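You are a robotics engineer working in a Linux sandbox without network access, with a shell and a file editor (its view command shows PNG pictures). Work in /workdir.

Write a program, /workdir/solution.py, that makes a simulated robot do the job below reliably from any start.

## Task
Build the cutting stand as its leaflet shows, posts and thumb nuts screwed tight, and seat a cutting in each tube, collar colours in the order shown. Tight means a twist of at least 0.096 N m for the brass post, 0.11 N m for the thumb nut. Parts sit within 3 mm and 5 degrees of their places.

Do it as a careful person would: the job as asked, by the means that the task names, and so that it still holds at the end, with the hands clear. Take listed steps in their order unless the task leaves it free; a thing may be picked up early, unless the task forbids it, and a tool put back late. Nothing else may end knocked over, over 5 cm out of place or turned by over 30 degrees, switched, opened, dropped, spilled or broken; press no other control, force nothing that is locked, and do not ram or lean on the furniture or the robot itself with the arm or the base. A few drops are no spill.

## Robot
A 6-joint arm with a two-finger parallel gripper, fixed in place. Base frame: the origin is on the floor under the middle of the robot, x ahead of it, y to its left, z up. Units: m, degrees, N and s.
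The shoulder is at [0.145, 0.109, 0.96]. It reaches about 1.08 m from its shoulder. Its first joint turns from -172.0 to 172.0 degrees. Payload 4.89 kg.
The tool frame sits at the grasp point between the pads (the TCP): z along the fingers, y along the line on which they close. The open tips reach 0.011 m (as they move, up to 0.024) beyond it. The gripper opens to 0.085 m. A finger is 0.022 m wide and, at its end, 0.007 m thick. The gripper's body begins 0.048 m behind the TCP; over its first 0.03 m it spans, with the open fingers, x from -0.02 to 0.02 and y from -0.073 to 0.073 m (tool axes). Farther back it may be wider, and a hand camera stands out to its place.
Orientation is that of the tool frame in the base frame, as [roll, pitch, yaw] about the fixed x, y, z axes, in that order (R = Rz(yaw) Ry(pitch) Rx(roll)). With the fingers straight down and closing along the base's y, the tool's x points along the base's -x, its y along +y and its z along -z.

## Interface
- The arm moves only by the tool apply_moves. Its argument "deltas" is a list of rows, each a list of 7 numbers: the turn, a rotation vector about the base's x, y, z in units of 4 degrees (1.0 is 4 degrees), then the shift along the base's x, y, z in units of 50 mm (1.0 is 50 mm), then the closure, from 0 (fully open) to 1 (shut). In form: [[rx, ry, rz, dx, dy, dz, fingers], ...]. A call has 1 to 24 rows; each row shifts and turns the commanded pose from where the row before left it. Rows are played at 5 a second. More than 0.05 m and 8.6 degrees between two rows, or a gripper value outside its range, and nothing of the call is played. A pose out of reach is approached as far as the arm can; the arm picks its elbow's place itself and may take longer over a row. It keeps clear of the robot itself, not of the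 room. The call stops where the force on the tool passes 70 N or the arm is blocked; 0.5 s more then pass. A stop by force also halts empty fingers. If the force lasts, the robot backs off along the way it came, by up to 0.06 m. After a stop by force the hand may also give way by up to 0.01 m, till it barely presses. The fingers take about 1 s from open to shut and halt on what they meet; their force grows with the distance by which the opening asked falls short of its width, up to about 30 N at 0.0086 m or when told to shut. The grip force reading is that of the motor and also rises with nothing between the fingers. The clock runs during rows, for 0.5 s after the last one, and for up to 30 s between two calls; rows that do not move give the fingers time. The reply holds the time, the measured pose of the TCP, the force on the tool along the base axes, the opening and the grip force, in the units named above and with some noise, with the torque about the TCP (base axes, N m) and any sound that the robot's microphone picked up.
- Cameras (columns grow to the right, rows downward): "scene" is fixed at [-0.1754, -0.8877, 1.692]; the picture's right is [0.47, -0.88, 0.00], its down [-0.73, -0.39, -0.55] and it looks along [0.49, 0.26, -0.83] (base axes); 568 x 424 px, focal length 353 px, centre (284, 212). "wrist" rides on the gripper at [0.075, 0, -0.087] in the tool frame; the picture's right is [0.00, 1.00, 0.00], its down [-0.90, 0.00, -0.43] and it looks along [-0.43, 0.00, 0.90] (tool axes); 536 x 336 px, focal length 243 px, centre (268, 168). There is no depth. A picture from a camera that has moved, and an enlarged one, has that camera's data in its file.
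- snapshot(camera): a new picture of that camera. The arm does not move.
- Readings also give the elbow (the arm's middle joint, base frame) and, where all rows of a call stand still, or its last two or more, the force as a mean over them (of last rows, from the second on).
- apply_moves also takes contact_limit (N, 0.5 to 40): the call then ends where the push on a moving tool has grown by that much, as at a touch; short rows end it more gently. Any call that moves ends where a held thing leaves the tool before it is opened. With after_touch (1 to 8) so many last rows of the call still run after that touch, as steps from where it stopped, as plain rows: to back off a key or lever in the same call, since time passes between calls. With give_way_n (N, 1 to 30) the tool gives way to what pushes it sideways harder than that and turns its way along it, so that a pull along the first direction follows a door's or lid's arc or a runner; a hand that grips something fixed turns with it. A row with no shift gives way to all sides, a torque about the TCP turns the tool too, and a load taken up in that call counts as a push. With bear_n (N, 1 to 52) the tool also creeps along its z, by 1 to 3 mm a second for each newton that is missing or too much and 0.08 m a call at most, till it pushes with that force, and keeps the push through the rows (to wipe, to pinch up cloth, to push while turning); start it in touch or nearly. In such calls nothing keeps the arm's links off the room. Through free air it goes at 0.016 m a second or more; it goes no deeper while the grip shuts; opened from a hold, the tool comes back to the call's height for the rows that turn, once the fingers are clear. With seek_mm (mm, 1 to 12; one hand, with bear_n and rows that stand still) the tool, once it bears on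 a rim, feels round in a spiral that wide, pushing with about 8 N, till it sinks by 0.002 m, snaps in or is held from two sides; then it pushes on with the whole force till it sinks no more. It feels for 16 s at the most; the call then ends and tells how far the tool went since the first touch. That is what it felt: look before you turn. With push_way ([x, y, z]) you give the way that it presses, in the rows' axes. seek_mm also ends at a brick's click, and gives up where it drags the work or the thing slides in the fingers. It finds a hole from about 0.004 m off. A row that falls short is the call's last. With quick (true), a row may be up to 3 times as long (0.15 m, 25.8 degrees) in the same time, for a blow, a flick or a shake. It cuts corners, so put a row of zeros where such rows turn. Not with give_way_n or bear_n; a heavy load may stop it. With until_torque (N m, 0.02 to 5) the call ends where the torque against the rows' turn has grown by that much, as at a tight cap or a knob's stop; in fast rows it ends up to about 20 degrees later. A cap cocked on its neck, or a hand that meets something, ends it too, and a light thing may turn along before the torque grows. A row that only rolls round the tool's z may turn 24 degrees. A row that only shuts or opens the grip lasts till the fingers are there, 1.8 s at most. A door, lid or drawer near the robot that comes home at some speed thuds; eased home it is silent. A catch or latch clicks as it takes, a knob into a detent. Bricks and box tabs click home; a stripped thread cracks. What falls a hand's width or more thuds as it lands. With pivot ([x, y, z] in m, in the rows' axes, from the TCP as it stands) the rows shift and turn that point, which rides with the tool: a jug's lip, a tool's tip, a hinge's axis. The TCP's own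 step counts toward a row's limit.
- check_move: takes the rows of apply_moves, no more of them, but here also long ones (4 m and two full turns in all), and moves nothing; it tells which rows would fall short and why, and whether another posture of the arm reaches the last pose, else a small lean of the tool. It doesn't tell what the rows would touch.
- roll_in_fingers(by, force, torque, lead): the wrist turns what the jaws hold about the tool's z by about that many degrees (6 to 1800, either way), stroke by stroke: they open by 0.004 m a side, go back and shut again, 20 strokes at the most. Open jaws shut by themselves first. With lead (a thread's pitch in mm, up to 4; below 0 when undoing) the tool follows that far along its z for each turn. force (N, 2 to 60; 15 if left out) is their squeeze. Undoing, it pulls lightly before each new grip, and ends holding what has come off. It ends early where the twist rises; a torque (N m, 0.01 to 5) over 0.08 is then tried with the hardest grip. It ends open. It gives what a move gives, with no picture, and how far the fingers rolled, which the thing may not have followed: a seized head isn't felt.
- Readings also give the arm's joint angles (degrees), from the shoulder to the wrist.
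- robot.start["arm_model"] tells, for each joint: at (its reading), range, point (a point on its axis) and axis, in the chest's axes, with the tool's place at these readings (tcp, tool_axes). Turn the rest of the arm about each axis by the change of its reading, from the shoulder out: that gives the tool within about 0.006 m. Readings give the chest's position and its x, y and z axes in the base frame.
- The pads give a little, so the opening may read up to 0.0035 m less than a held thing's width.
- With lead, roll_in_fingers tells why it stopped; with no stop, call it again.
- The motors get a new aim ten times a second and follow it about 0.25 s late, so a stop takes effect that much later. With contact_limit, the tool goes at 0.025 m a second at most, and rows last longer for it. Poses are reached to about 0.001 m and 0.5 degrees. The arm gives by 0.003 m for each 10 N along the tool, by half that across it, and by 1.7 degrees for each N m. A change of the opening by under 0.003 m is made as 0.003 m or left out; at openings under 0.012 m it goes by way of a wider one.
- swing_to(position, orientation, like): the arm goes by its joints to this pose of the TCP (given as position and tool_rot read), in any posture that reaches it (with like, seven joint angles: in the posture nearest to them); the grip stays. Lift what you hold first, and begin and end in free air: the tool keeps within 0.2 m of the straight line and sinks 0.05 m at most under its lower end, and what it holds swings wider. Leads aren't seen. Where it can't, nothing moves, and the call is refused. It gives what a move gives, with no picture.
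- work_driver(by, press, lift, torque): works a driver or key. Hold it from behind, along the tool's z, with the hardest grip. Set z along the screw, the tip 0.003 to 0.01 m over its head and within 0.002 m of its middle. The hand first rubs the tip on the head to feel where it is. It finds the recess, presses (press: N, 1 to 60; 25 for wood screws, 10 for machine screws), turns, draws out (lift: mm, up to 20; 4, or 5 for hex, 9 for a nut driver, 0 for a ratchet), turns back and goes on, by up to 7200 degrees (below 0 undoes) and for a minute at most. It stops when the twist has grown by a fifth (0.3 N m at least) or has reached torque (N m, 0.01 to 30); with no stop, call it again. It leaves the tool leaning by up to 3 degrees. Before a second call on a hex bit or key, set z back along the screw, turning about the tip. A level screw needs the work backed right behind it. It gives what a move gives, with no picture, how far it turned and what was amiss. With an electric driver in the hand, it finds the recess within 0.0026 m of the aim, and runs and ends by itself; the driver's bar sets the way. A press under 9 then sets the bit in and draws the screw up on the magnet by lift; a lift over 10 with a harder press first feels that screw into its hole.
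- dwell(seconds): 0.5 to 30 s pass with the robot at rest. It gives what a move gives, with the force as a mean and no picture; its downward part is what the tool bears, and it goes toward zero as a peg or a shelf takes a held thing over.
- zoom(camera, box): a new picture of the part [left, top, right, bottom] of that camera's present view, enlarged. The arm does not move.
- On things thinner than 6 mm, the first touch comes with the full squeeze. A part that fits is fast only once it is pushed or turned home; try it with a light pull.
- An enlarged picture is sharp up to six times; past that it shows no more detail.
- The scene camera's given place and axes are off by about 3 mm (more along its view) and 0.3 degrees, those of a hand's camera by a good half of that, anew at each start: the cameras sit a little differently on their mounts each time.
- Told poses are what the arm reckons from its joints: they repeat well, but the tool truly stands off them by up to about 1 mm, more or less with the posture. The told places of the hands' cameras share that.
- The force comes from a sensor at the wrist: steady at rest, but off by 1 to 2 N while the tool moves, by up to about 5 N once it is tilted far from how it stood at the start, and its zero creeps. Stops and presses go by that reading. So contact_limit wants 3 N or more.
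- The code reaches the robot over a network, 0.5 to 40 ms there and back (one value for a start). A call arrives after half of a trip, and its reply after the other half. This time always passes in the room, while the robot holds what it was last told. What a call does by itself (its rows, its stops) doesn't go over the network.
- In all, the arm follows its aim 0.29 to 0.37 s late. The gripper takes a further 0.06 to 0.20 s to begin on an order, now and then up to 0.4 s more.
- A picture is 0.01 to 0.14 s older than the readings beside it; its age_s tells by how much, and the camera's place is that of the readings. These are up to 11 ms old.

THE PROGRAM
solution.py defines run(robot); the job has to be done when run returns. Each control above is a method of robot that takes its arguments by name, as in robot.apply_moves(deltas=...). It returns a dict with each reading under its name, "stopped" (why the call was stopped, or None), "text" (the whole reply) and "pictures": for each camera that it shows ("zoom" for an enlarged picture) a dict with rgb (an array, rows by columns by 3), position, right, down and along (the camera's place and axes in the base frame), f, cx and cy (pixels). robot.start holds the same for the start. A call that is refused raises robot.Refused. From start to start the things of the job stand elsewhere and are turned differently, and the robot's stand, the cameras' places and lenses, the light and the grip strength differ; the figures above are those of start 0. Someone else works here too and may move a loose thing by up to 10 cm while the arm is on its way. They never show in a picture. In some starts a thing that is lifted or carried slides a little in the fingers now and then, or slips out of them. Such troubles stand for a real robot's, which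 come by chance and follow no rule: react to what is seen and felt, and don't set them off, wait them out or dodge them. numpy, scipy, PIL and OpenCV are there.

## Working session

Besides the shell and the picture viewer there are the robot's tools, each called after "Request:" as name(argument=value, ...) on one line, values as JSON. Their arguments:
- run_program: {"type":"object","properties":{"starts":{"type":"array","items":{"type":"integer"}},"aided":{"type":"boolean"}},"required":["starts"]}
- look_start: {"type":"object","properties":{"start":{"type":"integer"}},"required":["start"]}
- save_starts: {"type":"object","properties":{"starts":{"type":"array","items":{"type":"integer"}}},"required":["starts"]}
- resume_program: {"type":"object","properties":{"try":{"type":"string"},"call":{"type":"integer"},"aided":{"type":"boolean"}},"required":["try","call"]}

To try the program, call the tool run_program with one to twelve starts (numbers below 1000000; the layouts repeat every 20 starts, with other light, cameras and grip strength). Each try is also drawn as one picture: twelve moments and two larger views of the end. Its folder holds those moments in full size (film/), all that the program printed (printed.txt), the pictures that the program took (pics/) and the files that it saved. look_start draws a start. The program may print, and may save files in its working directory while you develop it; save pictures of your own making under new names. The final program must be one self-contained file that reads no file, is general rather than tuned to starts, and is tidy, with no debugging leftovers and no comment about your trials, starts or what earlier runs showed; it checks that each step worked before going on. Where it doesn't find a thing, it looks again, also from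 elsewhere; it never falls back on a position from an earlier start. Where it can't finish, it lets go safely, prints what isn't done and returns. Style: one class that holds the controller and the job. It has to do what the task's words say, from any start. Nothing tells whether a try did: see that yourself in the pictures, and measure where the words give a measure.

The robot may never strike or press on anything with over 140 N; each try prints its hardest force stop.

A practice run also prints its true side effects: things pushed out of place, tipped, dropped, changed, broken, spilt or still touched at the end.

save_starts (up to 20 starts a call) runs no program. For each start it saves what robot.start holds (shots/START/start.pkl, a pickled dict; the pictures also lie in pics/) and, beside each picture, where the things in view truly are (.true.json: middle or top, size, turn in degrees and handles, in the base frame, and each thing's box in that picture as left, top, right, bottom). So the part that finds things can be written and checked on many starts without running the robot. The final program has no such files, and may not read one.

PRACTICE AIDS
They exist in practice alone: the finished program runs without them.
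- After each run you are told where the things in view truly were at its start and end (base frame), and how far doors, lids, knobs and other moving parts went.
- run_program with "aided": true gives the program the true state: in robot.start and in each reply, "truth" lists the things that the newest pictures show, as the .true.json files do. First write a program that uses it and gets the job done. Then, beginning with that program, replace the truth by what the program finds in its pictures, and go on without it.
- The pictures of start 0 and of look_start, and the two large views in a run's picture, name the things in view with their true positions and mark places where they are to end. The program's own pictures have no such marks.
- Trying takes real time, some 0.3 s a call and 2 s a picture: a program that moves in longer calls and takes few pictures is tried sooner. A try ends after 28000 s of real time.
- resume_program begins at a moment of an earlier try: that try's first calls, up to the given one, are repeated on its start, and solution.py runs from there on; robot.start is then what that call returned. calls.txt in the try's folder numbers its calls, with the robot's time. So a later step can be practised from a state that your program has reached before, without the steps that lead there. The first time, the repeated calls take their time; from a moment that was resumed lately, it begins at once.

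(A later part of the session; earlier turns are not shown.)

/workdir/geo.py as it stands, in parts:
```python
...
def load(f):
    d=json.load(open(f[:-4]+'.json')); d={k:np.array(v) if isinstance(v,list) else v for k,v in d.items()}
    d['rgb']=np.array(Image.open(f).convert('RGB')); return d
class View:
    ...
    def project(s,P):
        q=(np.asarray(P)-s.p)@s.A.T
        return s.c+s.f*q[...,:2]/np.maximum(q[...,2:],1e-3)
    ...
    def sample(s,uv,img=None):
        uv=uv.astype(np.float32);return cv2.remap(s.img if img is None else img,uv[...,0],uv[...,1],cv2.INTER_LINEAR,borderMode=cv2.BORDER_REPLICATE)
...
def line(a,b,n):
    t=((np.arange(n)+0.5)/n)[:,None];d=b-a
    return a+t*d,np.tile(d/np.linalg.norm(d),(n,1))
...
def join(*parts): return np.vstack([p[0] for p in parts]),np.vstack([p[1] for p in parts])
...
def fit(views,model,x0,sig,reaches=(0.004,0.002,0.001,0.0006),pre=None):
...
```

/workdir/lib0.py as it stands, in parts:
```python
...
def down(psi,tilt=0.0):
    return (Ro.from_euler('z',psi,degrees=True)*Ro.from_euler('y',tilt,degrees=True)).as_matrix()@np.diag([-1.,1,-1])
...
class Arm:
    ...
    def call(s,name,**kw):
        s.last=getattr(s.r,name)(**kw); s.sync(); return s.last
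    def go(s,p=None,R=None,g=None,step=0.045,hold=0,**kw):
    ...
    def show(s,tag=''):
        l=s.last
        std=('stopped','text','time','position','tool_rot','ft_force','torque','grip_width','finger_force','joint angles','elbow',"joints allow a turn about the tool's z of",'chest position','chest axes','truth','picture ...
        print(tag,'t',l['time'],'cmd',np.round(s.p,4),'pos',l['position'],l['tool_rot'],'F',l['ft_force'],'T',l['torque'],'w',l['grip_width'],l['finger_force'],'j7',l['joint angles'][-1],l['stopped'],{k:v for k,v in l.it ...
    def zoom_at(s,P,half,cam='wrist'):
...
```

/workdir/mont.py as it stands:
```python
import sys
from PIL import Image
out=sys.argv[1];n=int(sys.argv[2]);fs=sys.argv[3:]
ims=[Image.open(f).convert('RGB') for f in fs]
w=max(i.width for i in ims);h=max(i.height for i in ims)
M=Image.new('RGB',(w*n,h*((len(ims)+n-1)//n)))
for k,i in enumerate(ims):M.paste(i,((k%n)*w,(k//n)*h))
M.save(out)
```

```bash
cd /workdir; tail -4 runs/007_start16/calls.txt; cat > e5.py <<'E'
import sys
def run(robot):
    sys.stdout=open('log.txt','w')
    a=Arm(robot); Z=np.array([0,0,1.])
    def tr(n): 
        print('   ',[(t['name'],t['centre'],t['yaw'],t['tilt']) for t in a.truth if n in t['name'] or 'base' in t['name']])
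    def fine(p,R,n=4):
        a.go(p,R)
        for k in range(n):
            e=p-np.array(a.last['position'])
            if np.linalg.norm(e[:2])<0.0004: break
            a.go(a.p+e*0.6)
    def twist(n,name):
        a.go(g=1.0,hold=3);a.show('grip')
        for k in range(n):
            a.go(None,Ro.from_euler('z',-1,degrees=True).as_matrix()@a.R,hold=3)
            a.zoom_at(a.p,0.03)
            print('  tw',k,a.last['tool_rot'][2],a.last['torque'],[(t['yaw'],t['centre'][2]) for t in a.truth if name in t['name']],a.last.get('sound'))
            if abs(a.last['torque'][2])>0.2:break
        a.go(g=0.5)
    twist(8,'post')
    a.go(a.p+Z*0.12)
    B=np.array([0.4272,-0.5452,0]);yaw=-132.6;y=np.radians(yaw);e=np.array([np.cos(y),np.sin(y),0]);u=np.array([1,-1,0])/2**.5
    P=np.array([0.12493,-0.76761,0]);R=down(-45)
    a.go(P+Z*0.95,R,g=0.25);fine(P+Z*0.802,R);a.show('at rail');a.go(g=1.0);a.show('grip');a.zoom_at(P+Z*0.79,0.2);tr('rail')
    a.go(a.p+Z*0.14);a.show('lift');a.zoom_at(a.p,0.2);tr('rail')
    R=down(yaw);a.go(B+Z*0.94,R);fine(B+Z*0.89,R);a.show('hover');a.zoom_at(a.p,0.2);tr('rail');a.zoom_at(B-e*0.141+Z*0.865,0.03);a.zoom_at(B+Z*0.86,0.17,'scene')
    a.go(a.p-Z*0.032,contact_limit=4,step=0.002);a.show('touch');a.zoom_at(a.p,0.2);tr('rail')
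    if a.p[2]>0.866:
        a.call('apply_moves',deltas=[[0,0,0,0,0,0,1.0]]*3,bear_n=6,seek_mm=3);a.show('seek'); a.zoom_at(a.p,0.2);tr('rail')
    a.go(g=0.3);a.go(a.p+Z*0.1);a.zoom_at(B+Z*0.85,0.2);tr('rail')
    for P,s in (([0.11985,-0.65224,0],1),([0.1835,-0.7158,0],-1)):
        P=np.array(P);S=B+s*0.141*e;R=down(-45)
        a.go(P+Z*0.95,R,g=0.5); fine(P+Z*0.802,R); a.show('at nut')
        a.go(g=1.0);a.show('grip'); a.zoom_at(P+Z*0.785,0.03); tr('nut')
        a.go(a.p+Z*0.14);a.show('lift')
        a.go(S+Z*0.94,R); fine(S+Z*0.897,R); a.show('hover'); a.zoom_at(S+Z*0.87,0.03); tr('nut')
        a.go(a.p-Z*0.016,contact_limit=4,step=0.002);a.show('touch'); tr('nut')
        a.call('apply_moves',deltas=[[0,0,0,0,0,0,1.0]]*3,bear_n=8,seek_mm=4);a.show('seek'); a.zoom_at(S+Z*0.865,0.025); tr('nut')
        for k in range(4):
            a.call('roll_in_fingers',by=1440,force=15,torque=0.16,lead=1.0);a.show('roll'); a.zoom_at(S+Z*0.865,0.025); tr('nut')
            if 'twist' in a.last['text']: break
        if s>0: twist(8,'nut')
        a.g=0.5
        a.go(a.p+Z*0.1)
    for k in (0,1,2):
        P=np.array([0.46857,-0.2485,0])+k*0.062*u;S=B+(k-2)*0.05*e;R=down(-45)
        a.go([a.p[0],a.p[1],1.0]);a.go(P+Z*1.0,R,g=0.45); fine(P+Z*0.891,R); a.show('at tube')
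        a.go(g=1.0);a.show('grip'); a.zoom_at(P+Z*0.84,0.06); tr('glass')
        a.go(a.p+Z*0.125);a.show('lift');R=down(yaw+90)
        a.go(S+Z*1.016,R); fine(S+Z*0.977,R); a.show('hover'); a.zoom_at(S+Z*0.9,0.06); tr('glass')
        a.go(a.p-Z*0.1,contact_limit=4,step=0.004);a.show('touch'); a.zoom_at(S+Z*0.85,0.06);tr('glass')
        if a.p[2]>0.89:
            a.call('apply_moves',deltas=[[0,0,0,0,0,0,1.0]]*3,bear_n=6,seek_mm=3);a.show('seek'); tr('glass')
        a.go(g=0.55);a.go(a.p+Z*0.1);a.zoom_at(S+Z*0.85,0.06);tr('glass')
    for k,j in ((0,1),(1,0),(2,2)):
        P=np.array([0.54631,-0.17078,0])+k*0.062*u;S=B+(j-2)*0.05*e;R=down(-135)
        a.go([a.p[0],a.p[1],1.0]);a.go(P+Z*1.0,R,g=0.47); fine(P+Z*0.875,R); a.show('at cut')
        a.go(g=1-0.0295/0.085);a.show('grip'); a.zoom_at(P+Z*0.86,0.06); tr('cutting')
        a.go(a.p+Z*0.12);a.show('lift');a.zoom_at(a.p-Z*0.03,0.06);R=down(yaw+90)
        a.go(S+Z*1.0,R); fine(S+Z*0.97,R); a.show('hover'); a.zoom_at(S+Z*0.91,0.06); tr('cutting'); a.zoom_at(S+Z*0.92,0.07,'scene')
        a.go(a.p-Z*0.08,contact_limit=4,step=0.004);a.show('touch'); a.zoom_at(S+Z*0.88,0.04);tr('cutting')
        a.go(g=0.55);a.go(a.p+Z*0.1);a.zoom_at(S+Z*0.87,0.06);tr('cutting')
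    a.zoom_at(B+Z*0.85,0.15,'scene')
    sys.stdout.flush()
E
cat lib0.py e5.py > solution.py
```

```text
47 219.3 s zoom
48 264.9 s roll_in_fingers
49 264.9 s zoom
50 266.2 s apply_moves
```

Request:
resume_program(try="007_start16", call=49, aided=true)

```text
start 16: the program crashed; ended at 293 s after 27 calls; force stops 0; side effects: cs rail is still touched; picture: runs/008_start16/film.png
truly, at the start (base frame, m): stand base middle [0.426, -0.545, 0.767], turned -133.0 degrees; tube rail middle [0.124, -0.767, 0.788], turned -45.0 degrees; glass tube middle [0.467, -0.248, 0.826], turned -135.0 degrees; pothos cutting middle [0.677, -0.301, 0.844], turned -45.0 degrees; glass tube middle [0.511, -0.292, 0.826], turned -135.0 degrees; inch plant cutting middle [0.546, -0.17, 0.843], turned -45.0 degrees; glass tube middle [0.555, -0.336, 0.826], turned -135.0 degrees; mint cutting middle [0.721, -0.345, 0.839], turned -45.0 degrees; glass tube middle [0.599, -0.38, 0.826], turned -135.0 degrees; coleus cutting middle [0.59, -0.214, 0.842], turned -45.0 degrees; glass tube middle [0.643, -0.424, 0.826], turned -135.0 degrees; pilea cutting middle [0.635, -0.256, 0.84], turned -45.0 degrees; brass post middle [0.191, -0.643, 0.819], turned -135.0 degrees; brass post middle [0.255, -0.707, 0.819], turned -135.0 degrees; thumb nut middle [0.119, -0.652, 0.782], turned -135.0 degrees; thumb nut middle [0.182, -0.716, 0.782], turned -135.0 degrees
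truly, at the end (base frame, m): stand base middle [0.427, -0.545, 0.767], turned -133.0 degrees; tube rail middle [0.427, -0.545, 0.876], turned -132.0 degrees; glass tube middle [0.467, -0.248, 0.826], turned -135.0 degrees; pothos cutting middle [0.677, -0.301, 0.844], turned -45.0 degrees; glass tube middle [0.511, -0.292, 0.826], turned -135.0 degrees; inch plant cutting middle [0.546, -0.17, 0.843], turned -45.0 degrees; glass tube middle [0.555, -0.336, 0.826], turned -135.0 degrees; mint cutting middle [0.721, -0.345, 0.839], turned -45.0 degrees; glass tube middle [0.599, -0.38, 0.826], turned -135.0 degrees; coleus cutting middle [0.59, -0.214, 0.842], turned -45.0 degrees; glass tube middle [0.643, -0.424, 0.826], turned -135.0 degrees; pilea cutting middle [0.635, -0.256, 0.84], turned -45.0 degrees; brass post middle [0.331, -0.649, 0.818], turned -43.0 degrees; brass post middle [0.522, -0.442, 0.818], turned -135.0 degrees; thumb nut middle [0.119, -0.652, 0.782], turned -135.0 degrees; thumb nut middle [0.182, -0.716, 0.782], turned -135.0 degrees
Traceback (most recent call last):
  File "solution.py", line 84, in run
    R=down(yaw);a.go(B+Z*0.94,R);fine(B+Z*0.89,R);a.show('hover');a.zoom_at(a.p,0.2);tr('rail');a.zoom_at(B-e*0.141+Z*0.865,0.03);a.zoom_at(B+Z*0.86,0.17,'scene')
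                                                                                                                                  ~~~~~~~~~^^^^^^^^^^^^^^^^^^^^^^^
  File "solution.py", line 46, in zoom_at
    else: pic=s.r.start['pictures']['scene'];H,W=424,568
              ~~~~~~~~~~~~~~~~~~~~~^^^^^^^^^
KeyError: 'scene'
```

```bash
cd /workdir; sed -i "s/else: pic=s.r.start\['pictures'\]\['scene'\]/else: pic=s.r.snapshot(camera='scene')['pictures']['scene']/" lib0.py; sed -i "s/open('log.txt','w')/open('log.txt','w',buffering=1)/" e5.py; cat lib0.py e5.py > solution.py; ls runs/008_start16; cat runs/008_start16/log.txt | cut -c1-250 | head -12
```

```text
calls.txt
film
film.png
log.txt
pics
printed.txt
solution.py
grip t 266.8 cmd [ 0.5222 -0.4422  0.8386] pos [0.5222, -0.4422, 0.8387] [179.7, -0.2, 121.1] F [0.4, -0.5, -0.3] T [0.08, 0.06, -0.01] w 0.018 38.0 j7 2.9 None {'mean force': [0.48, -0.42, -0.19]}
  tw 0 120.7 [0.05, 0.06, 0.14] [(-43.0, 0.818), (-132.0, 0.818)] None
  tw 1 119.7 [0.04, 0.07, 0.15] [(-43.0, 0.818), (-133.0, 0.818)] None
  tw 2 118.7 [0.05, 0.06, 0.14] [(-43.0, 0.818), (-134.0, 0.818)] None
  tw 3 117.7 [0.08, 0.04, 0.14] [(-43.0, 0.818), (-135.0, 0.818)] None
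  tw 4 116.6 [0.04, 0.1, 0.25] [(-43.0, 0.818), (-135.0, 0.818)] None
at rail t 281.6 cmd [ 0.1249 -0.7676  0.802 ] pos [0.1248, -0.7675, 0.802] [180.0, -0.3, 135.0] F [0.4, -0.2, 0.0] T [0.03, 0.05, 0.0] w 0.0641 0.1 j7 -50.2 None {}
grip t 283.7 cmd [ 0.1249 -0.7676  0.802 ] pos [0.1249, -0.7673, 0.8022] [180.0, -0.3, 135.0] F [0.4, -0.3, -0.2] T [0.05, -0.01, 0.02] w 0.0441 37.1 j7 -50.2 None {'mean force': [0.46, -0.14, 0.21]}
    [('stand base', [0.427, -0.545, 0.767], -133.0, 0), ('tube rail', [0.124, -0.767, 0.788], -45.0, 0)]
lift t 285.2 cmd [ 0.1249 -0.7676  0.942 ] pos [0.1251, -0.7669, 0.9427] [180.0, -0.3, 135.1] F [0.3, -0.4, -1.5] T [0.06, 0.05, -0.02] w 0.0441 36.7 j7 -50.2 None {}
    [('stand base', [0.427, -0.545, 0.767], -133.0, 0), ('tube rail', [0.124, -0.766, 0.928], -45.0, 0)]
hover t 292.8 cmd [ 0.4266 -0.5457  0.8901] pos [0.4262, -0.5457, 0.8899] [-179.9, -0.2, 47.9] F [0.6, -0.3, -0.8] T [0.05, 0.09, 0.0] w 0.0441 36.7 j7 64.1 None {}
```

Request:
resume_program(try="007_start16", call=49, aided=true)

```text
start 16: the program ran to its end; ended at 842 s after 215 calls; force stops 0; side effects: none; picture: runs/009_start16/film.png
truly, at the start (base frame, m): stand base middle [0.426, -0.545, 0.767], turned -133.0 degrees; tube rail middle [0.124, -0.767, 0.788], turned -45.0 degrees; glass tube middle [0.467, -0.248, 0.826], turned -135.0 degrees; pothos cutting middle [0.677, -0.301, 0.844], turned -45.0 degrees; glass tube middle [0.511, -0.292, 0.826], turned -135.0 degrees; inch plant cutting middle [0.546, -0.17, 0.843], turned -45.0 degrees; glass tube middle [0.555, -0.336, 0.826], turned -135.0 degrees; mint cutting middle [0.721, -0.345, 0.839], turned -45.0 degrees; glass tube middle [0.599, -0.38, 0.826],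 turned -135.0 degrees; coleus cutting middle [0.59, -0.214, 0.842], turned -45.0 degrees; glass tube middle [0.643, -0.424, 0.826], turned -135.0 degrees; pilea cutting middle [0.635, -0.256, 0.84], turned -45.0 degrees; brass post middle [0.191, -0.643, 0.819], turned -135.0 degrees; brass post middle [0.255, -0.707, 0.819], turned -135.0 degrees; thumb nut middle [0.119, -0.652, 0.782], turned -135.0 degrees; thumb nut middle [0.182, -0.716, 0.782], turned -135.0 degrees
truly, at the end (base frame, m): stand base middle [0.426, -0.545, 0.767], turned -133.0 degrees; tube rail middle [0.427, -0.545, 0.848], turned -133.0 degrees; glass tube middle [0.494, -0.471, 0.817], turned -131.0 degrees; pothos cutting middle [0.677, -0.301, 0.844], turned -45.0 degrees; glass tube middle [0.46, -0.508, 0.816], turned -132.0 degrees; inch plant cutting middle [0.459, -0.508, 0.863], turned 48.0 degrees; glass tube middle [0.426, -0.545, 0.816], turned -133.0 degrees; mint cutting middle [0.721, -0.345, 0.839], turned -45.0 degrees; glass tube middle [0.599, -0.38, 0.826], turned -135.0 degrees; coleus cutting middle [0.589, -0.213, 0.842], turned -48.0 degrees; glass tube middle [0.643, -0.424, 0.826], turned -135.0 degrees; pilea cutting middle [0.636, -0.256, 0.84], turned -44.0 degrees; brass post middle [0.331, -0.648, 0.818], turned -43.0 degrees; brass post middle [0.522, -0.441, 0.818], turned -135.0 degrees; thumb nut middle [0.331, -0.648, 0.862], turned -136.0 degrees; thumb nut middle [0.522, -0.441, 0.862], turned -130.0 degrees
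```

```bash
cd /workdir; R=runs/009_start16; python3 - <<'E'
import re
L=open('/workdir/runs/009_start16/log.txt').read().split('\n')[12:]
for l in L:
    if l.startswith('    ['):
        t=eval(l.strip()); t=[x for x in t if x[1][2]>0.83 and 'cutting' not in x[0] or (0.3<x[1][0]<0.53 and x[1][1]<-0.43 and 'base' not in x[0])]
        print('     ',str(t)[:300].replace('glass ',''))
    else:
        l=re.sub(r'cmd \[.*?\] ','',l); l=re.sub(r"the commanded pose.*?(got|one)",'',l); l=re.sub(r"'stopped in row.*",'',l); print(l[:260].replace('None','').replace('the force on the tool changed by as much as was asked','contact'))
E
ls $R/pics/*zoom.png | wc -l; python3 mont.py view/a.png 4 $(ls $R/pics/*zoom*.png | tail -16)
```

```text
      [('tube rail', [0.428, -0.544, 0.876], -132.0, 0)]
touch t 295.4 pos [0.427, -0.5457, 0.8827] [-180.0, 0.0, 47.6] F [0.2, 0.0, -0.1] T [-0.04, 0.16, -0.06] w 0.0441 36.6 j7 64.6 stopped in row 7: contact;  {
      [('tube rail', [0.428, -0.545, 0.868], -133.0, 0)]
seek t 300.0 pos [0.4264, -0.5456, 0.8622] [179.9, -0.6, 47.7] F [-0.1, -0.8, 0.7] T [0.04, 0.06, -0.02] w 0.0441 36.7 j7 64.2 stopped in row 3: it sank and bears again, or is held from two sides;  {'mean force': [-0.66, -0.95, 2.22], 'the tool went since the 
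      [('tube rail', [0.427, -0.545, 0.848], -132.0, 0)]
      [('tube rail', [0.427, -0.545, 0.848], -132.0, 0)]
at nut t 307.0 pos [0.1202, -0.6522, 0.802] [180.0, -0.1, 135.0] F [0.8, -0.5, -0.5] T [0.07, 0.11, 0.0] w 0.0432 0.0 j7 -51.5  {}
grip t 308.2 pos [0.1202, -0.6523, 0.802] [180.0, -0.1, 135.0] F [0.9, -0.5, -0.3] T [0.06, 0.13, -0.02] w 0.0261 38.0 j7 -51.5  {'mean force': [0.87, -0.47, -0.33]}
      []
lift t 309.7 pos [0.1199, -0.6525, 0.9423] [180.0, -0.1, 135.0] F [0.3, -0.7, -0.9] T [0.1, 0.05, -0.03] w 0.0261 38.0 j7 -51.5  {}
hover t 312.3 pos [0.332, -0.649, 0.897] [180.0, -0.1, 135.0] F [0.4, -0.4, -0.7] T [0.07, 0.06, 0.0] w 0.0261 38.1 j7 -33.2  {}
      [('thumb nut', [0.331, -0.648, 0.877], -135.0, 0)]
touch t 314.2 pos [0.3313, -0.6494, 0.8876] [180.0, -0.1, 135.0] F [0.0, -1.2, -2.6] T [0.0, 0.08, -0.02] w 0.0261 37.5 j7 -33.2 stopped in row 7: contact;  {
      [('thumb nut', [0.331, -0.648, 0.877], -135.0, 0)]
seek t 320.7 pos [0.331, -0.6494, 0.8876] [180.0, 0.4, 135.5] F [0.6, 0.9, -0.5] T [0.0, 0.04, 0.0] w 0.0261 38.0 j7 -33.9 stopped in row 3: it sank and bears again, or is held from two sides;  {'mean force': [-0.67, -0.39, 7.2], 'the tool went since the first
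      [('thumb nut', [0.33, -0.649, 0.868], -136.0, 0)]
roll t 387.0 pos [0.3302, -0.6479, 0.8856] [178.9, -0.3, -54.6] F [0.6, -0.3, -0.4] T [0.05, 0.09, -0.02] w 0.0391 0.1 j7 156.6  {'mean force': [0.74, -0.26, -0.5], 'fingers rolled': 1090.0, 'strokes': 7}
      [('thumb nut', [0.33, -0.649, 0.865], -146.0, 0)]
roll t 451.3 pos [0.3303, -0.6486, 0.8824] [-179.8, -0.1, -44.7] F [0.9, -0.2, -0.6] T [0.05, 0.14, -0.02] w 0.0391 0.0 j7 146.2  {'mean force': [0.75, -0.12, -0.52], 'fingers rolled': 890.0, 'strokes': 6}
      [('thumb nut', [0.33, -0.649, 0.863], 44.0, 0)]
roll t 477.0 pos [0.3304, -0.6486, 0.8826] [-179.9, -0.1, 13.4] F [0.5, -0.2, -0.5] T [0.02, 0.07, -0.01] w 0.0397 0.2 j7 88.2 the twist at the wrist rose to the torque asked for {'mean force': [0.64, -0.26, -0.44], 'fingers rolled': 134.0, 'strokes': 3}
      [('thumb nut', [0.33, -0.649, 0.862], -133.0, 0)]
grip t 479.1 pos [0.3304, -0.6486, 0.8826] [-179.8, -0.1, 13.4] F [0.5, -0.2, 0.2] T [0.15, 0.02, -0.02] w 0.0255 37.3 j7 88.2  {'mean force': [0.61, -0.15, -0.23]}
  tw 0 12.6 [-0.03, 0.24, 0.15] [(-133.0, 0.862), (-135.0, 0.782)] 
  tw 1 11.9 [0.06, 0.13, 0.2] [(-134.0, 0.862), (-135.0, 0.782)] 
  tw 2 10.8 [0.05, 0.05, 0.15] [(-135.0, 0.862), (-135.0, 0.782)] 
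  tw 3 9.9 [0.03, 0.05, 0.16] [(-136.0, 0.862), (-135.0, 0.782)] 
  tw 4 8.9 [-0.04, 0.14, 0.26] [(-137.0, 0.862), (-135.0, 0.782)] 
at nut t 494.7 pos [0.1836, -0.7159, 0.8029] [-179.8, 0.2, 135.3] F [0.7, -0.4, -0.1] T [0.04, 0.12, 0.0] w 0.0429 0.0 j7 -46.1  {}
grip t 496.2 pos [0.1836, -0.7159, 0.8024] [-179.8, 0.2, 135.3] F [1.2, -0.2, -0.1] T [0.05, 0.16, 0.0] w 0.0261 37.7 j7 -46.1  {'mean force': [0.84, -0.16, 0.08]}
      [('thumb nut', [0.33, -0.649, 0.862], -137.0, 0)]
lift t 497.7 pos [0.1832, -0.7159, 0.9427] [-179.8, 0.2, 135.3] F [0.8, 0.0, -0.7] T [0.01, 0.12, -0.01] w 0.0261 38.0 j7 -46.1  {}
hover t 506.5 pos [0.5229, -0.4419, 0.8978] [-180.0, 0.1, 135.2] F [0.7, -0.4, -0.5] T [0.06, 0.11, -0.01] w 0.0261 37.9 j7 -11.0  {}
      [('thumb nut', [0.33, -0.649, 0.862], -137.0, 0), ('thumb nut', [0.522, -0.441, 0.878], -135.0, 0)]
touch t 508.4 pos [0.5226, -0.442, 0.8883] [-179.9, 0.0, 135.2] F [0.7, -0.2, 0.4] T [-0.03, 0.16, -0.02] w 0.0261 37.7 j7 -11.0 stopped in row 7: contact;  {
      [('thumb nut', [0.33, -0.649, 0.862], -137.0, 0), ('thumb nut', [0.522, -0.441, 0.878], -135.0, 0)]
seek t 514.4 pos [0.5223, -0.4421, 0.8882] [179.7, 0.3, 135.3] F [1.7, 0.8, 0.1] T [0.05, 0.1, 0.0] w 0.0261 37.9 j7 -11.3 stopped in row 3: it sank and bears again, or is held from two sides;  {'mean force': [0.08, -1.12, 7.26], 'the tool went since the first
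      [('thumb nut', [0.33, -0.649, 0.862], -137.0, 0), ('thumb nut', [0.522, -0.442, 0.868], -135.0, 0)]
roll t 581.5 pos [0.5216, -0.4415, 0.8858] [179.7, -0.1, -24.6] F [0.3, -0.3, -0.3] T [0.04, 0.05, -0.01] w 0.0389 0.0 j7 148.8  {'mean force': [0.41, -0.26, -0.32], 'fingers rolled': 1060.0, 'strokes': 7}
      [('thumb nut', [0.33, -0.649, 0.862], -137.0, 0), ('thumb nut', [0.522, -0.442, 0.865], -115.0, 0)]
roll t 644.9 pos [0.5222, -0.4417, 0.8839] [-179.9, 0.5, -24.6] F [0.5, -0.3, -0.1] T [0.04, 0.08, 0.0] w 0.0389 0.1 j7 148.8  {'mean force': [0.49, -0.39, -0.02], 'fingers rolled': 900.0, 'strokes': 6}
      [('thumb nut', [0.33, -0.649, 0.862], -137.0, 0), ('thumb nut', [0.522, -0.442, 0.863], 65.0, 0)]
roll t 679.9 pos [0.5223, -0.4418, 0.8835] [-179.8, -0.4, 129.0] F [0.4, -0.7, -0.4] T [0.11, 0.07, -0.01] w 0.0389 0.0 j7 -4.7 the twist at the wrist rose to the torque asked for {'mean force': [0.6, -0.59, -0.28], 'fingers rolled': 187.0, 'strokes': 4}
      [('thumb nut', [0.33, -0.649, 0.862], -137.0, 0), ('thumb nut', [0.522, -0.442, 0.862], -130.0, 0)]
at tube t 688.4 pos [0.4685, -0.2491, 0.8908] [179.8, 0.0, 134.9] F [0.2, -0.3, -0.1] T [0.05, 0.05, 0.0] w 0.0467 0.1 j7 -2.6  {}
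grip t 689.9 pos [0.4685, -0.249, 0.8908] [179.8, 0.0, 134.9] F [0.3, -0.4, -0.1] T [0.08, 0.03, 0.0] w 0.0267 37.5 j7 -2.6  {'mean force': [0.38, -0.37, -0.03]}
      []
lift t 691.2 pos [0.4686, -0.2492, 1.0159] [179.8, 0.0, 134.9] F [0.3, -0.6, -1.2] T [0.08, 0.05, -0.01] w 0.0267 37.6 j7 -2.6  {}
hover t 695.5 pos [0.4949, -0.4717, 0.9767] [179.9, 0.0, 137.2] F [0.3, -0.3, -0.6] T [0.03, 0.06, 0.0] w 0.0267 38.1 j7 -16.6  {}
      [('tube', [0.494, -0.471, 0.912], -133.0, 0)]
touch t 700.3 pos [0.4953, -0.4717, 0.9023] [179.9, 0.4, 137.2] F [0.8, -0.5, -0.9] T [0.03, 0.07, -0.01] w 0.0267 38.3 j7 -16.6 stopped in row 21: contact;  {
      [('tube', [0.495, -0.471, 0.838], -133.0, 1)]
seek t 722.0 pos [0.495, -0.4736, 0.881] [179.0, 0.2, 139.5] F [4.7, 4.2, 6.7] T [0.27, -0.18, 0.0] w 0.0267 37.8 j7 -19.4  {'mean force': [0.76, -0.3, 4.12], 'the tool went since the first touch': [-0.0003, -0.0018, 0.0]}
      [('tube', [0.495, -0.471, 0.838], -133.0, 1)]
      [('tube', [0.494, -0.471, 0.817], -131.0, 0)]
at tube t 730.3 pos [0.5124, -0.2921, 0.8906] [-179.2, 0.0, 135.3] F [0.0, -0.8, -0.3] T [0.11, -0.01, 0.0] w 0.0467 0.1 j7 -2.2  {}
grip t 731.8 pos [0.5124, -0.2921, 0.8907] [-179.2, 0.0, 135.3] F [-0.1, -0.4, -0.1] T [0.06, -0.01, -0.01] w 0.0267 37.7 j7 -2.2  {'mean force': [-0.03, -0.53, -0.13]}
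      [('tube', [0.494, -0.471, 0.817], -131.0, 0)]
lift t 733.1 pos [0.5121, -0.292, 1.0154] [-179.2, 0.0, 135.3] F [0.4, -0.4, -1.1] T [0.06, 0.06, -0.04] w 0.0267 38.0 j7 -2.2  {}
hover t 740.9 pos [0.4604, -0.5085, 0.9768] [-179.4, -0.3, 137.6] F [0.4, -0.3, -0.7] T [0.05, 0.06, 0.0] w 0.0267 38.2 j7 -21.0  {}
      [('tube', [0.494, -0.471, 0.817], -131.0, 0), ('tube', [0.459, -0.508, 0.913], -133.0, 0)]
touch t 747.4 pos [0.4613, -0.5087, 0.8807] [-179.4, -0.3, 137.6] F [0.8, -0.4, -0.1] T [0.04, 0.1, 0.0] w 0.0267 38.1 j7 -21.0 stopped in row 1: contact;  {
      [('tube', [0.494, -0.471, 0.817], -131.0, 0), ('tube', [0.46, -0.508, 0.817], -133.0, 0)]
      [('tube', [0.494, -0.471, 0.817], -131.0, 0), ('tube', [0.46, -0.508, 0.816], -132.0, 0)]
at tube t 754.0 pos [0.5564, -0.3359, 0.8907] [-179.9, 0.0, 135.1] F [0.5, -0.2, -0.4] T [0.04, 0.09, 0.01] w 0.0467 0.1 j7 -2.1  {}
grip t 755.5 pos [0.5563, -0.3357, 0.8909] [-179.9, 0.0, 135.1] F [0.4, -0.2, 0.1] T [0.06, 0.06, -0.01] w 0.0267 37.6 j7 -2.1  {'mean force': [0.43, -0.25, -0.05]}
      [('tube', [0.494, -0.471, 0.817], -131.0, 0), ('tube', [0.46, -0.508, 0.816], -132.0, 0)]
lift t 756.8 pos [0.5562, -0.3359, 1.0161] [-179.9, 0.0, 135.1] F [0.0, -0.4, -0.8] T [0.06, 0.02, -0.02] w 0.0267 37.6 j7 -2.1  {}
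hover t 759.7 pos [0.4274, -0.5453, 0.9767] [-179.8, 0.2, 137.3] F [0.4, -0.3, -0.4] T [0.04, 0.06, 0.0] w 0.0267 37.9 j7 -25.0  {}
      [('tube', [0.494, -0.471, 0.817], -131.0, 0), ('tube', [0.46, -0.508, 0.816], -132.0, 0), ('tube', [0.427, -0.545, 0.912], -133.0, 1)]
touch t 766.2 pos [0.4271, -0.5452, 0.8809] [-179.8, 0.2, 137.3] F [0.5, -0.4, 0.4] T [0.08, 0.06, -0.01] w 0.0267 37.3 j7 -25.0 stopped in row 1: contact;  {
      [('tube', [0.494, -0.471, 0.817], -131.0, 0), ('tube', [0.46, -0.508, 0.816], -132.0, 0), ('tube', [0.426, -0.545, 0.817], -133.0, 1)]
      [('tube', [0.494, -0.471, 0.817], -131.0, 0), ('tube', [0.46, -0.508, 0.816], -132.0, 0), ('tube', [0.426, -0.545, 0.816], -133.0, 0)]
at cut t 777.6 pos [0.5455, -0.1713, 0.8748] [179.9, 0.2, 45.0] F [0.4, 0.0, 0.0] T [0.01, 0.07, -0.01] w 0.0447 0.2 j7 100.5  {}
grip t 778.9 pos [0.5456, -0.1713, 0.875] [-180.0, 0.2, 45.0] F [0.2, 0.1, 0.0] T [0.04, 0.09, -0.01] w 0.0299 0.4 j7 100.6  {'mean force': [0.26, -0.02, 0.03]}
      []
lift t 780.2 pos [0.5453, -0.1711, 0.9951] [179.9, 0.2, 45.0] F [0.3, -0.1, -0.5] T [0.04, 0.07, -0.02] w 0.0299 0.2 j7 100.6  {}
hover t 787.6 pos [0.4615, -0.5086, 0.9698] [179.8, -0.1, 137.4] F [0.5, -0.5, 0.1] T [0.06, 0.1, -0.01] w 0.0299 0.2 j7 -21.1  {}
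      [('inch plant cutting', [0.46, -0.508, 0.937], 47.0, 0)]
touch t 792.4 pos [0.4611, -0.5084, 0.8899] [179.8, 0.0, 137.4] F [0.4, -0.2, 0.1] T [0.02, 0.09, 0.0] w 0.0299 0.3 j7 -21.1  {}
      [('inch plant cutting', [0.459, -0.507, 0.863], 48.0, 0)]
      [('inch plant cutting', [0.459, -0.507, 0.863], 48.0, 0)]
at cut t 800.9 pos [0.5902, -0.2143, 0.8751] [-179.9, 0.0, 45.3] F [0.4, 0.3, 0.1] T [-0.04, 0.07, 0.0] w 0.0447 0.0 j7 99.2  {}
grip t 802.1 pos [0.5902, -0.2142, 0.8751] [-179.9, 0.0, 45.3] F [0.5, 0.5, 0.0] T [-0.04, 0.11, -0.02] w 0.0299 0.1 j7 99.2  {'mean force': [0.43, 0.34, 0.06]}
      [('inch plant cutting', [0.459, -0.507, 0.863], 48.0, 0)]
lift t 803.5 pos [0.5899, -0.2141, 0.9952] [-180.0, 0.0, 45.3] F [0.2, -0.5, -0.5] T [0.08, 0.05, -0.03] w 0.0299 0.1 j7 99.1  {}
hover t 810.9 pos [0.4953, -0.4721, 0.9707] [180.0, -0.2, 137.3] F [0.3, 0.1, -0.2] T [-0.01, 0.05, -0.03] w 0.0299 0.0 j7 -16.7  {}
      [('inch plant cutting', [0.459, -0.507, 0.863], 48.0, 0)]
touch t 815.7 pos [0.4949, -0.4719, 0.8911] [-179.9, -0.2, 137.3] F [0.4, -0.1, 0.7] T [-0.01, 0.1, -0.01] w 0.0299 0.0 j7 -16.6  {}
      [('inch plant cutting', [0.459, -0.507, 0.863], 48.0, 0)]
      [('inch plant cutting', [0.459, -0.508, 0.863], 47.0, 0)]
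at cut t 824.4 pos [0.6336, -0.2585, 0.8746] [179.8, -0.2, 45.1] F [0.9, -0.1, 1.4] T [0.03, 0.12, -0.02] w 0.0447 0.1 j7 98.3  {}
grip t 825.6 pos [0.6334, -0.2584, 0.8742] [179.8, -0.2, 45.1] F [0.5, -0.4, 0.0] T [0.05, 0.08, -0.01] w 0.0299 0.0 j7 98.3  {'mean force': [0.48, -0.23, 0.33]}
      [('inch plant cutting', [0.459, -0.508, 0.863], 47.0, 0)]
lift t 827.0 pos [0.6336, -0.2584, 0.9944] [179.8, -0.2, 45.1] F [0.4, -0.3, -0.5] T [0.05, 0.08, -0.03] w 0.0299 0.0 j7 98.3  {}
hover t 834.4 pos [0.4276, -0.545, 0.9702] [179.9, 0.1, 137.4] F [0.1, -0.1, -0.2] T [0.04, 0.03, -0.02] w 0.0299 0.0 j7 -25.2  {}
      [('inch plant cutting', [0.459, -0.508, 0.863], 47.0, 0)]
touch t 839.3 pos [0.4274, -0.5452, 0.8939] [179.8, 0.1, 137.4] F [0.2, -0.5, 0.1] T [0.09, 0.03, -0.01] w 0.0299 0.6 j7 -25.3 stopped in row 20: contact;  {
      [('inch plant cutting', [0.459, -0.507, 0.863], 47.0, 0)]
      [('inch plant cutting', [0.459, -0.508, 0.863], 48.0, 0)]

62
```

View /workdir/view/a.png

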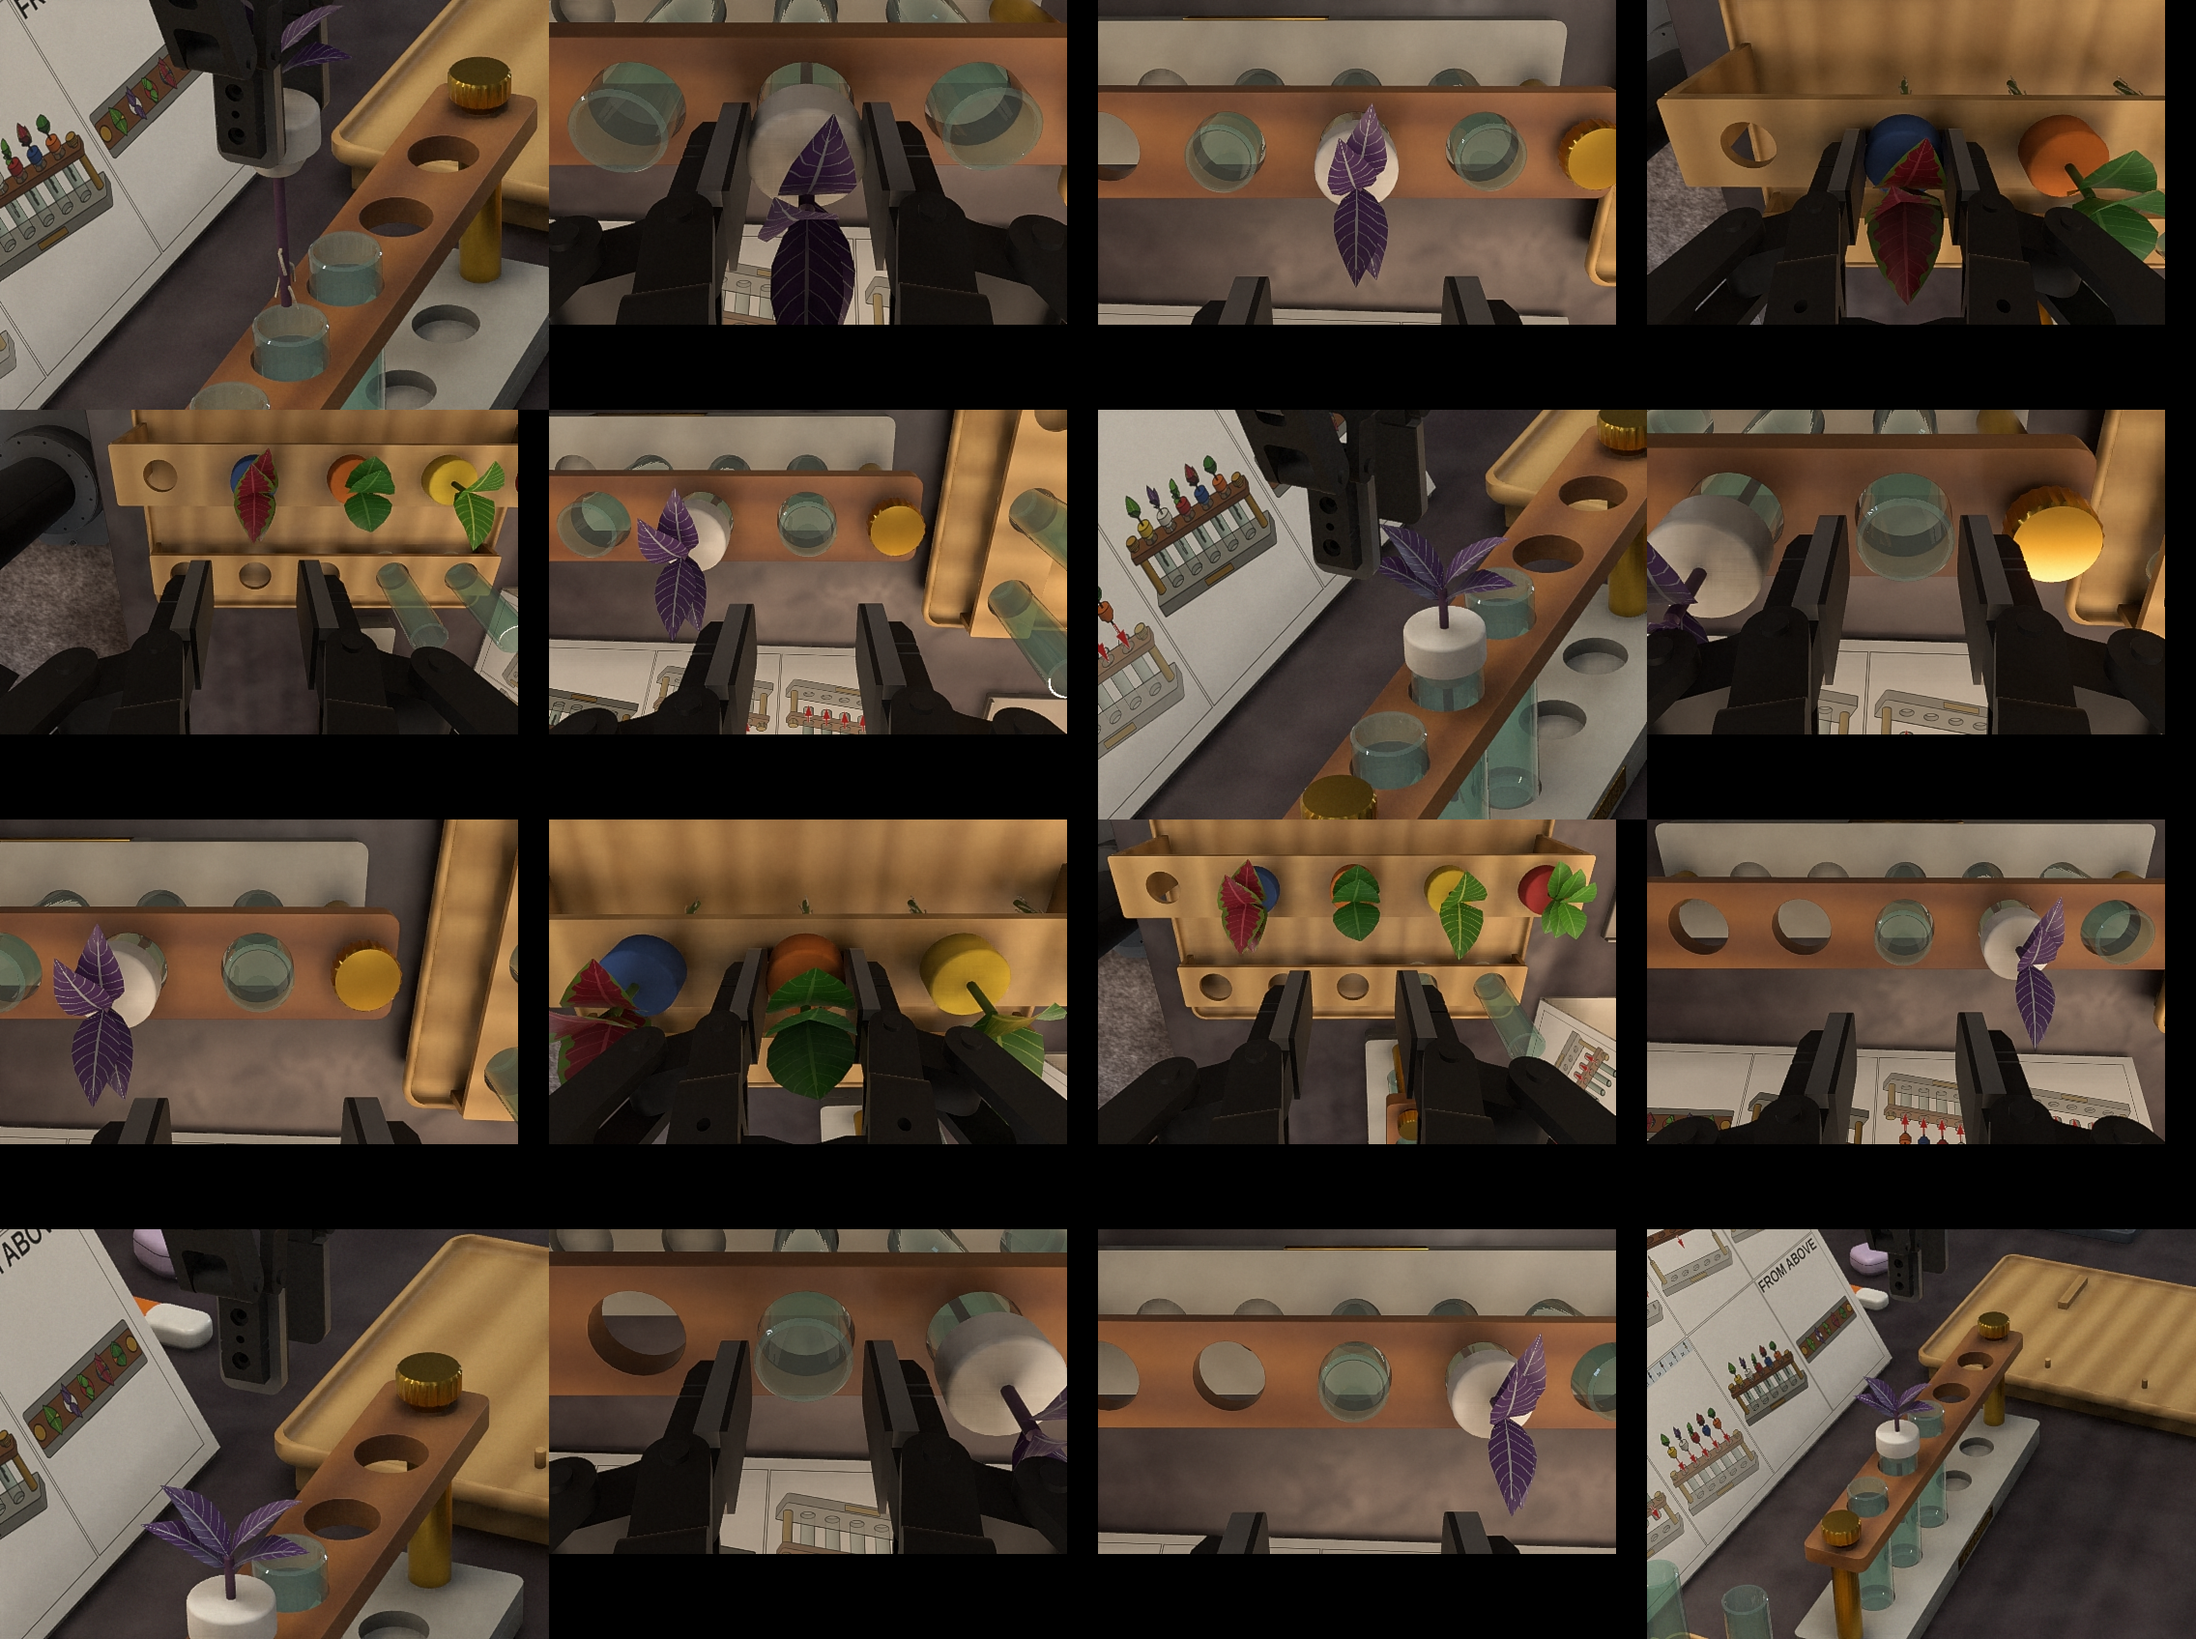

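```bash
cd /workdir; ls -l --time-style=full-iso runs/009_start16/{solution.py,film.png} runs/008_start16/film.png runs/007_start16/{solution.py,film.png} | awk '{print $7,$9}'; cat > m2.py <<'E'
from geo import *
np.set_printoptions(precision=5,suppress=True,linewidth=160)
fix=np.array([0.00114,-0.00014,-0.00102,-0.00009,0.00291,-0.00166])
V={int(f.split('/')[-1][:3]):View(load(f),fix) for f in sorted(glob.glob('runs/006_start16/pics/*.png')) if 'scene' not in f}
v=V[24]
uv=np.array([[428,56],[80,57],[71,308],[437,309.]])
def corners(x):
    e=np.array([np.cos(x[3]),np.sin(x[3]),0]);b=np.cross(Z,e);u=Z*np.cos(x[4])+b*np.sin(x[4]);c=x[:3]
    return np.array([c-e*x[5]/2,c+e*x[5]/2,c+e*x[5]/2+u*x[6],c-e*x[5]/2+u*x[6]]),e,u
o=least_squares(lambda x:np.r_[(v.project(corners(x)[0])-uv).ravel(),(x[2]-0.7505)*1e4],[0.53,-0.68,0.75,-2.35,0.4,0.42,0.3]);print(o.x,o.cost)
def mod(x,v):
    C=corners(x)[0];return join(*[line(C[i],C[(i+1)%4],40) for i in range(4)])
x,r,f=fit([V[k] for k in (24,3,6,10,14,68)],mod,o.x,[.01,.01,.003,.03,.03,.01,.01],(0.004,0.002,0.001));print(x,r,f,np.degrees(x[3:5]))
C,e,u=corners(x)
ims=[]
for k in (24,25):
    a,b=np.meshgrid(np.arange(-0.22,0.22,0.0005),np.arange(0.31,-0.01,-0.0005))
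    im=V[k].sample(V[k].project(x[:3]+a[...,None]*e+b[...,None]*u),V[k].rgb)
    ims.append(im)
a,b=np.meshgrid(np.arange(-0.11,0.11,0.000125),np.arange(0.11,0.03,-0.000125))
im=V[25].sample(V[25].project(x[:3]+a[...,None]*e+b[...,None]*u),V[25].rgb)
Image.fromarray(np.vstack([np.hstack(ims),im[:,:1760]])).save('view/a.png')
E
python3 m2.py
```

```text
00:00:00.000000000 runs/007_start16/film.png
06:03:26.859926713 runs/007_start16/solution.py
00:00:00.000000000 runs/008_start16/film.png
00:00:00.000000000 runs/009_start16/film.png
06:17:51.608485809 runs/009_start16/solution.py
[ 0.51989 -0.66114  0.7505  -2.35351  0.52526  0.42455  0.30396] 0.4273097264522166
[ 0.51718 -0.65769  0.75398 -2.35418  0.521    0.41979  0.30106] 0.20622588320938126 0.44479166666666664 [-134.88433   29.851  ]
```

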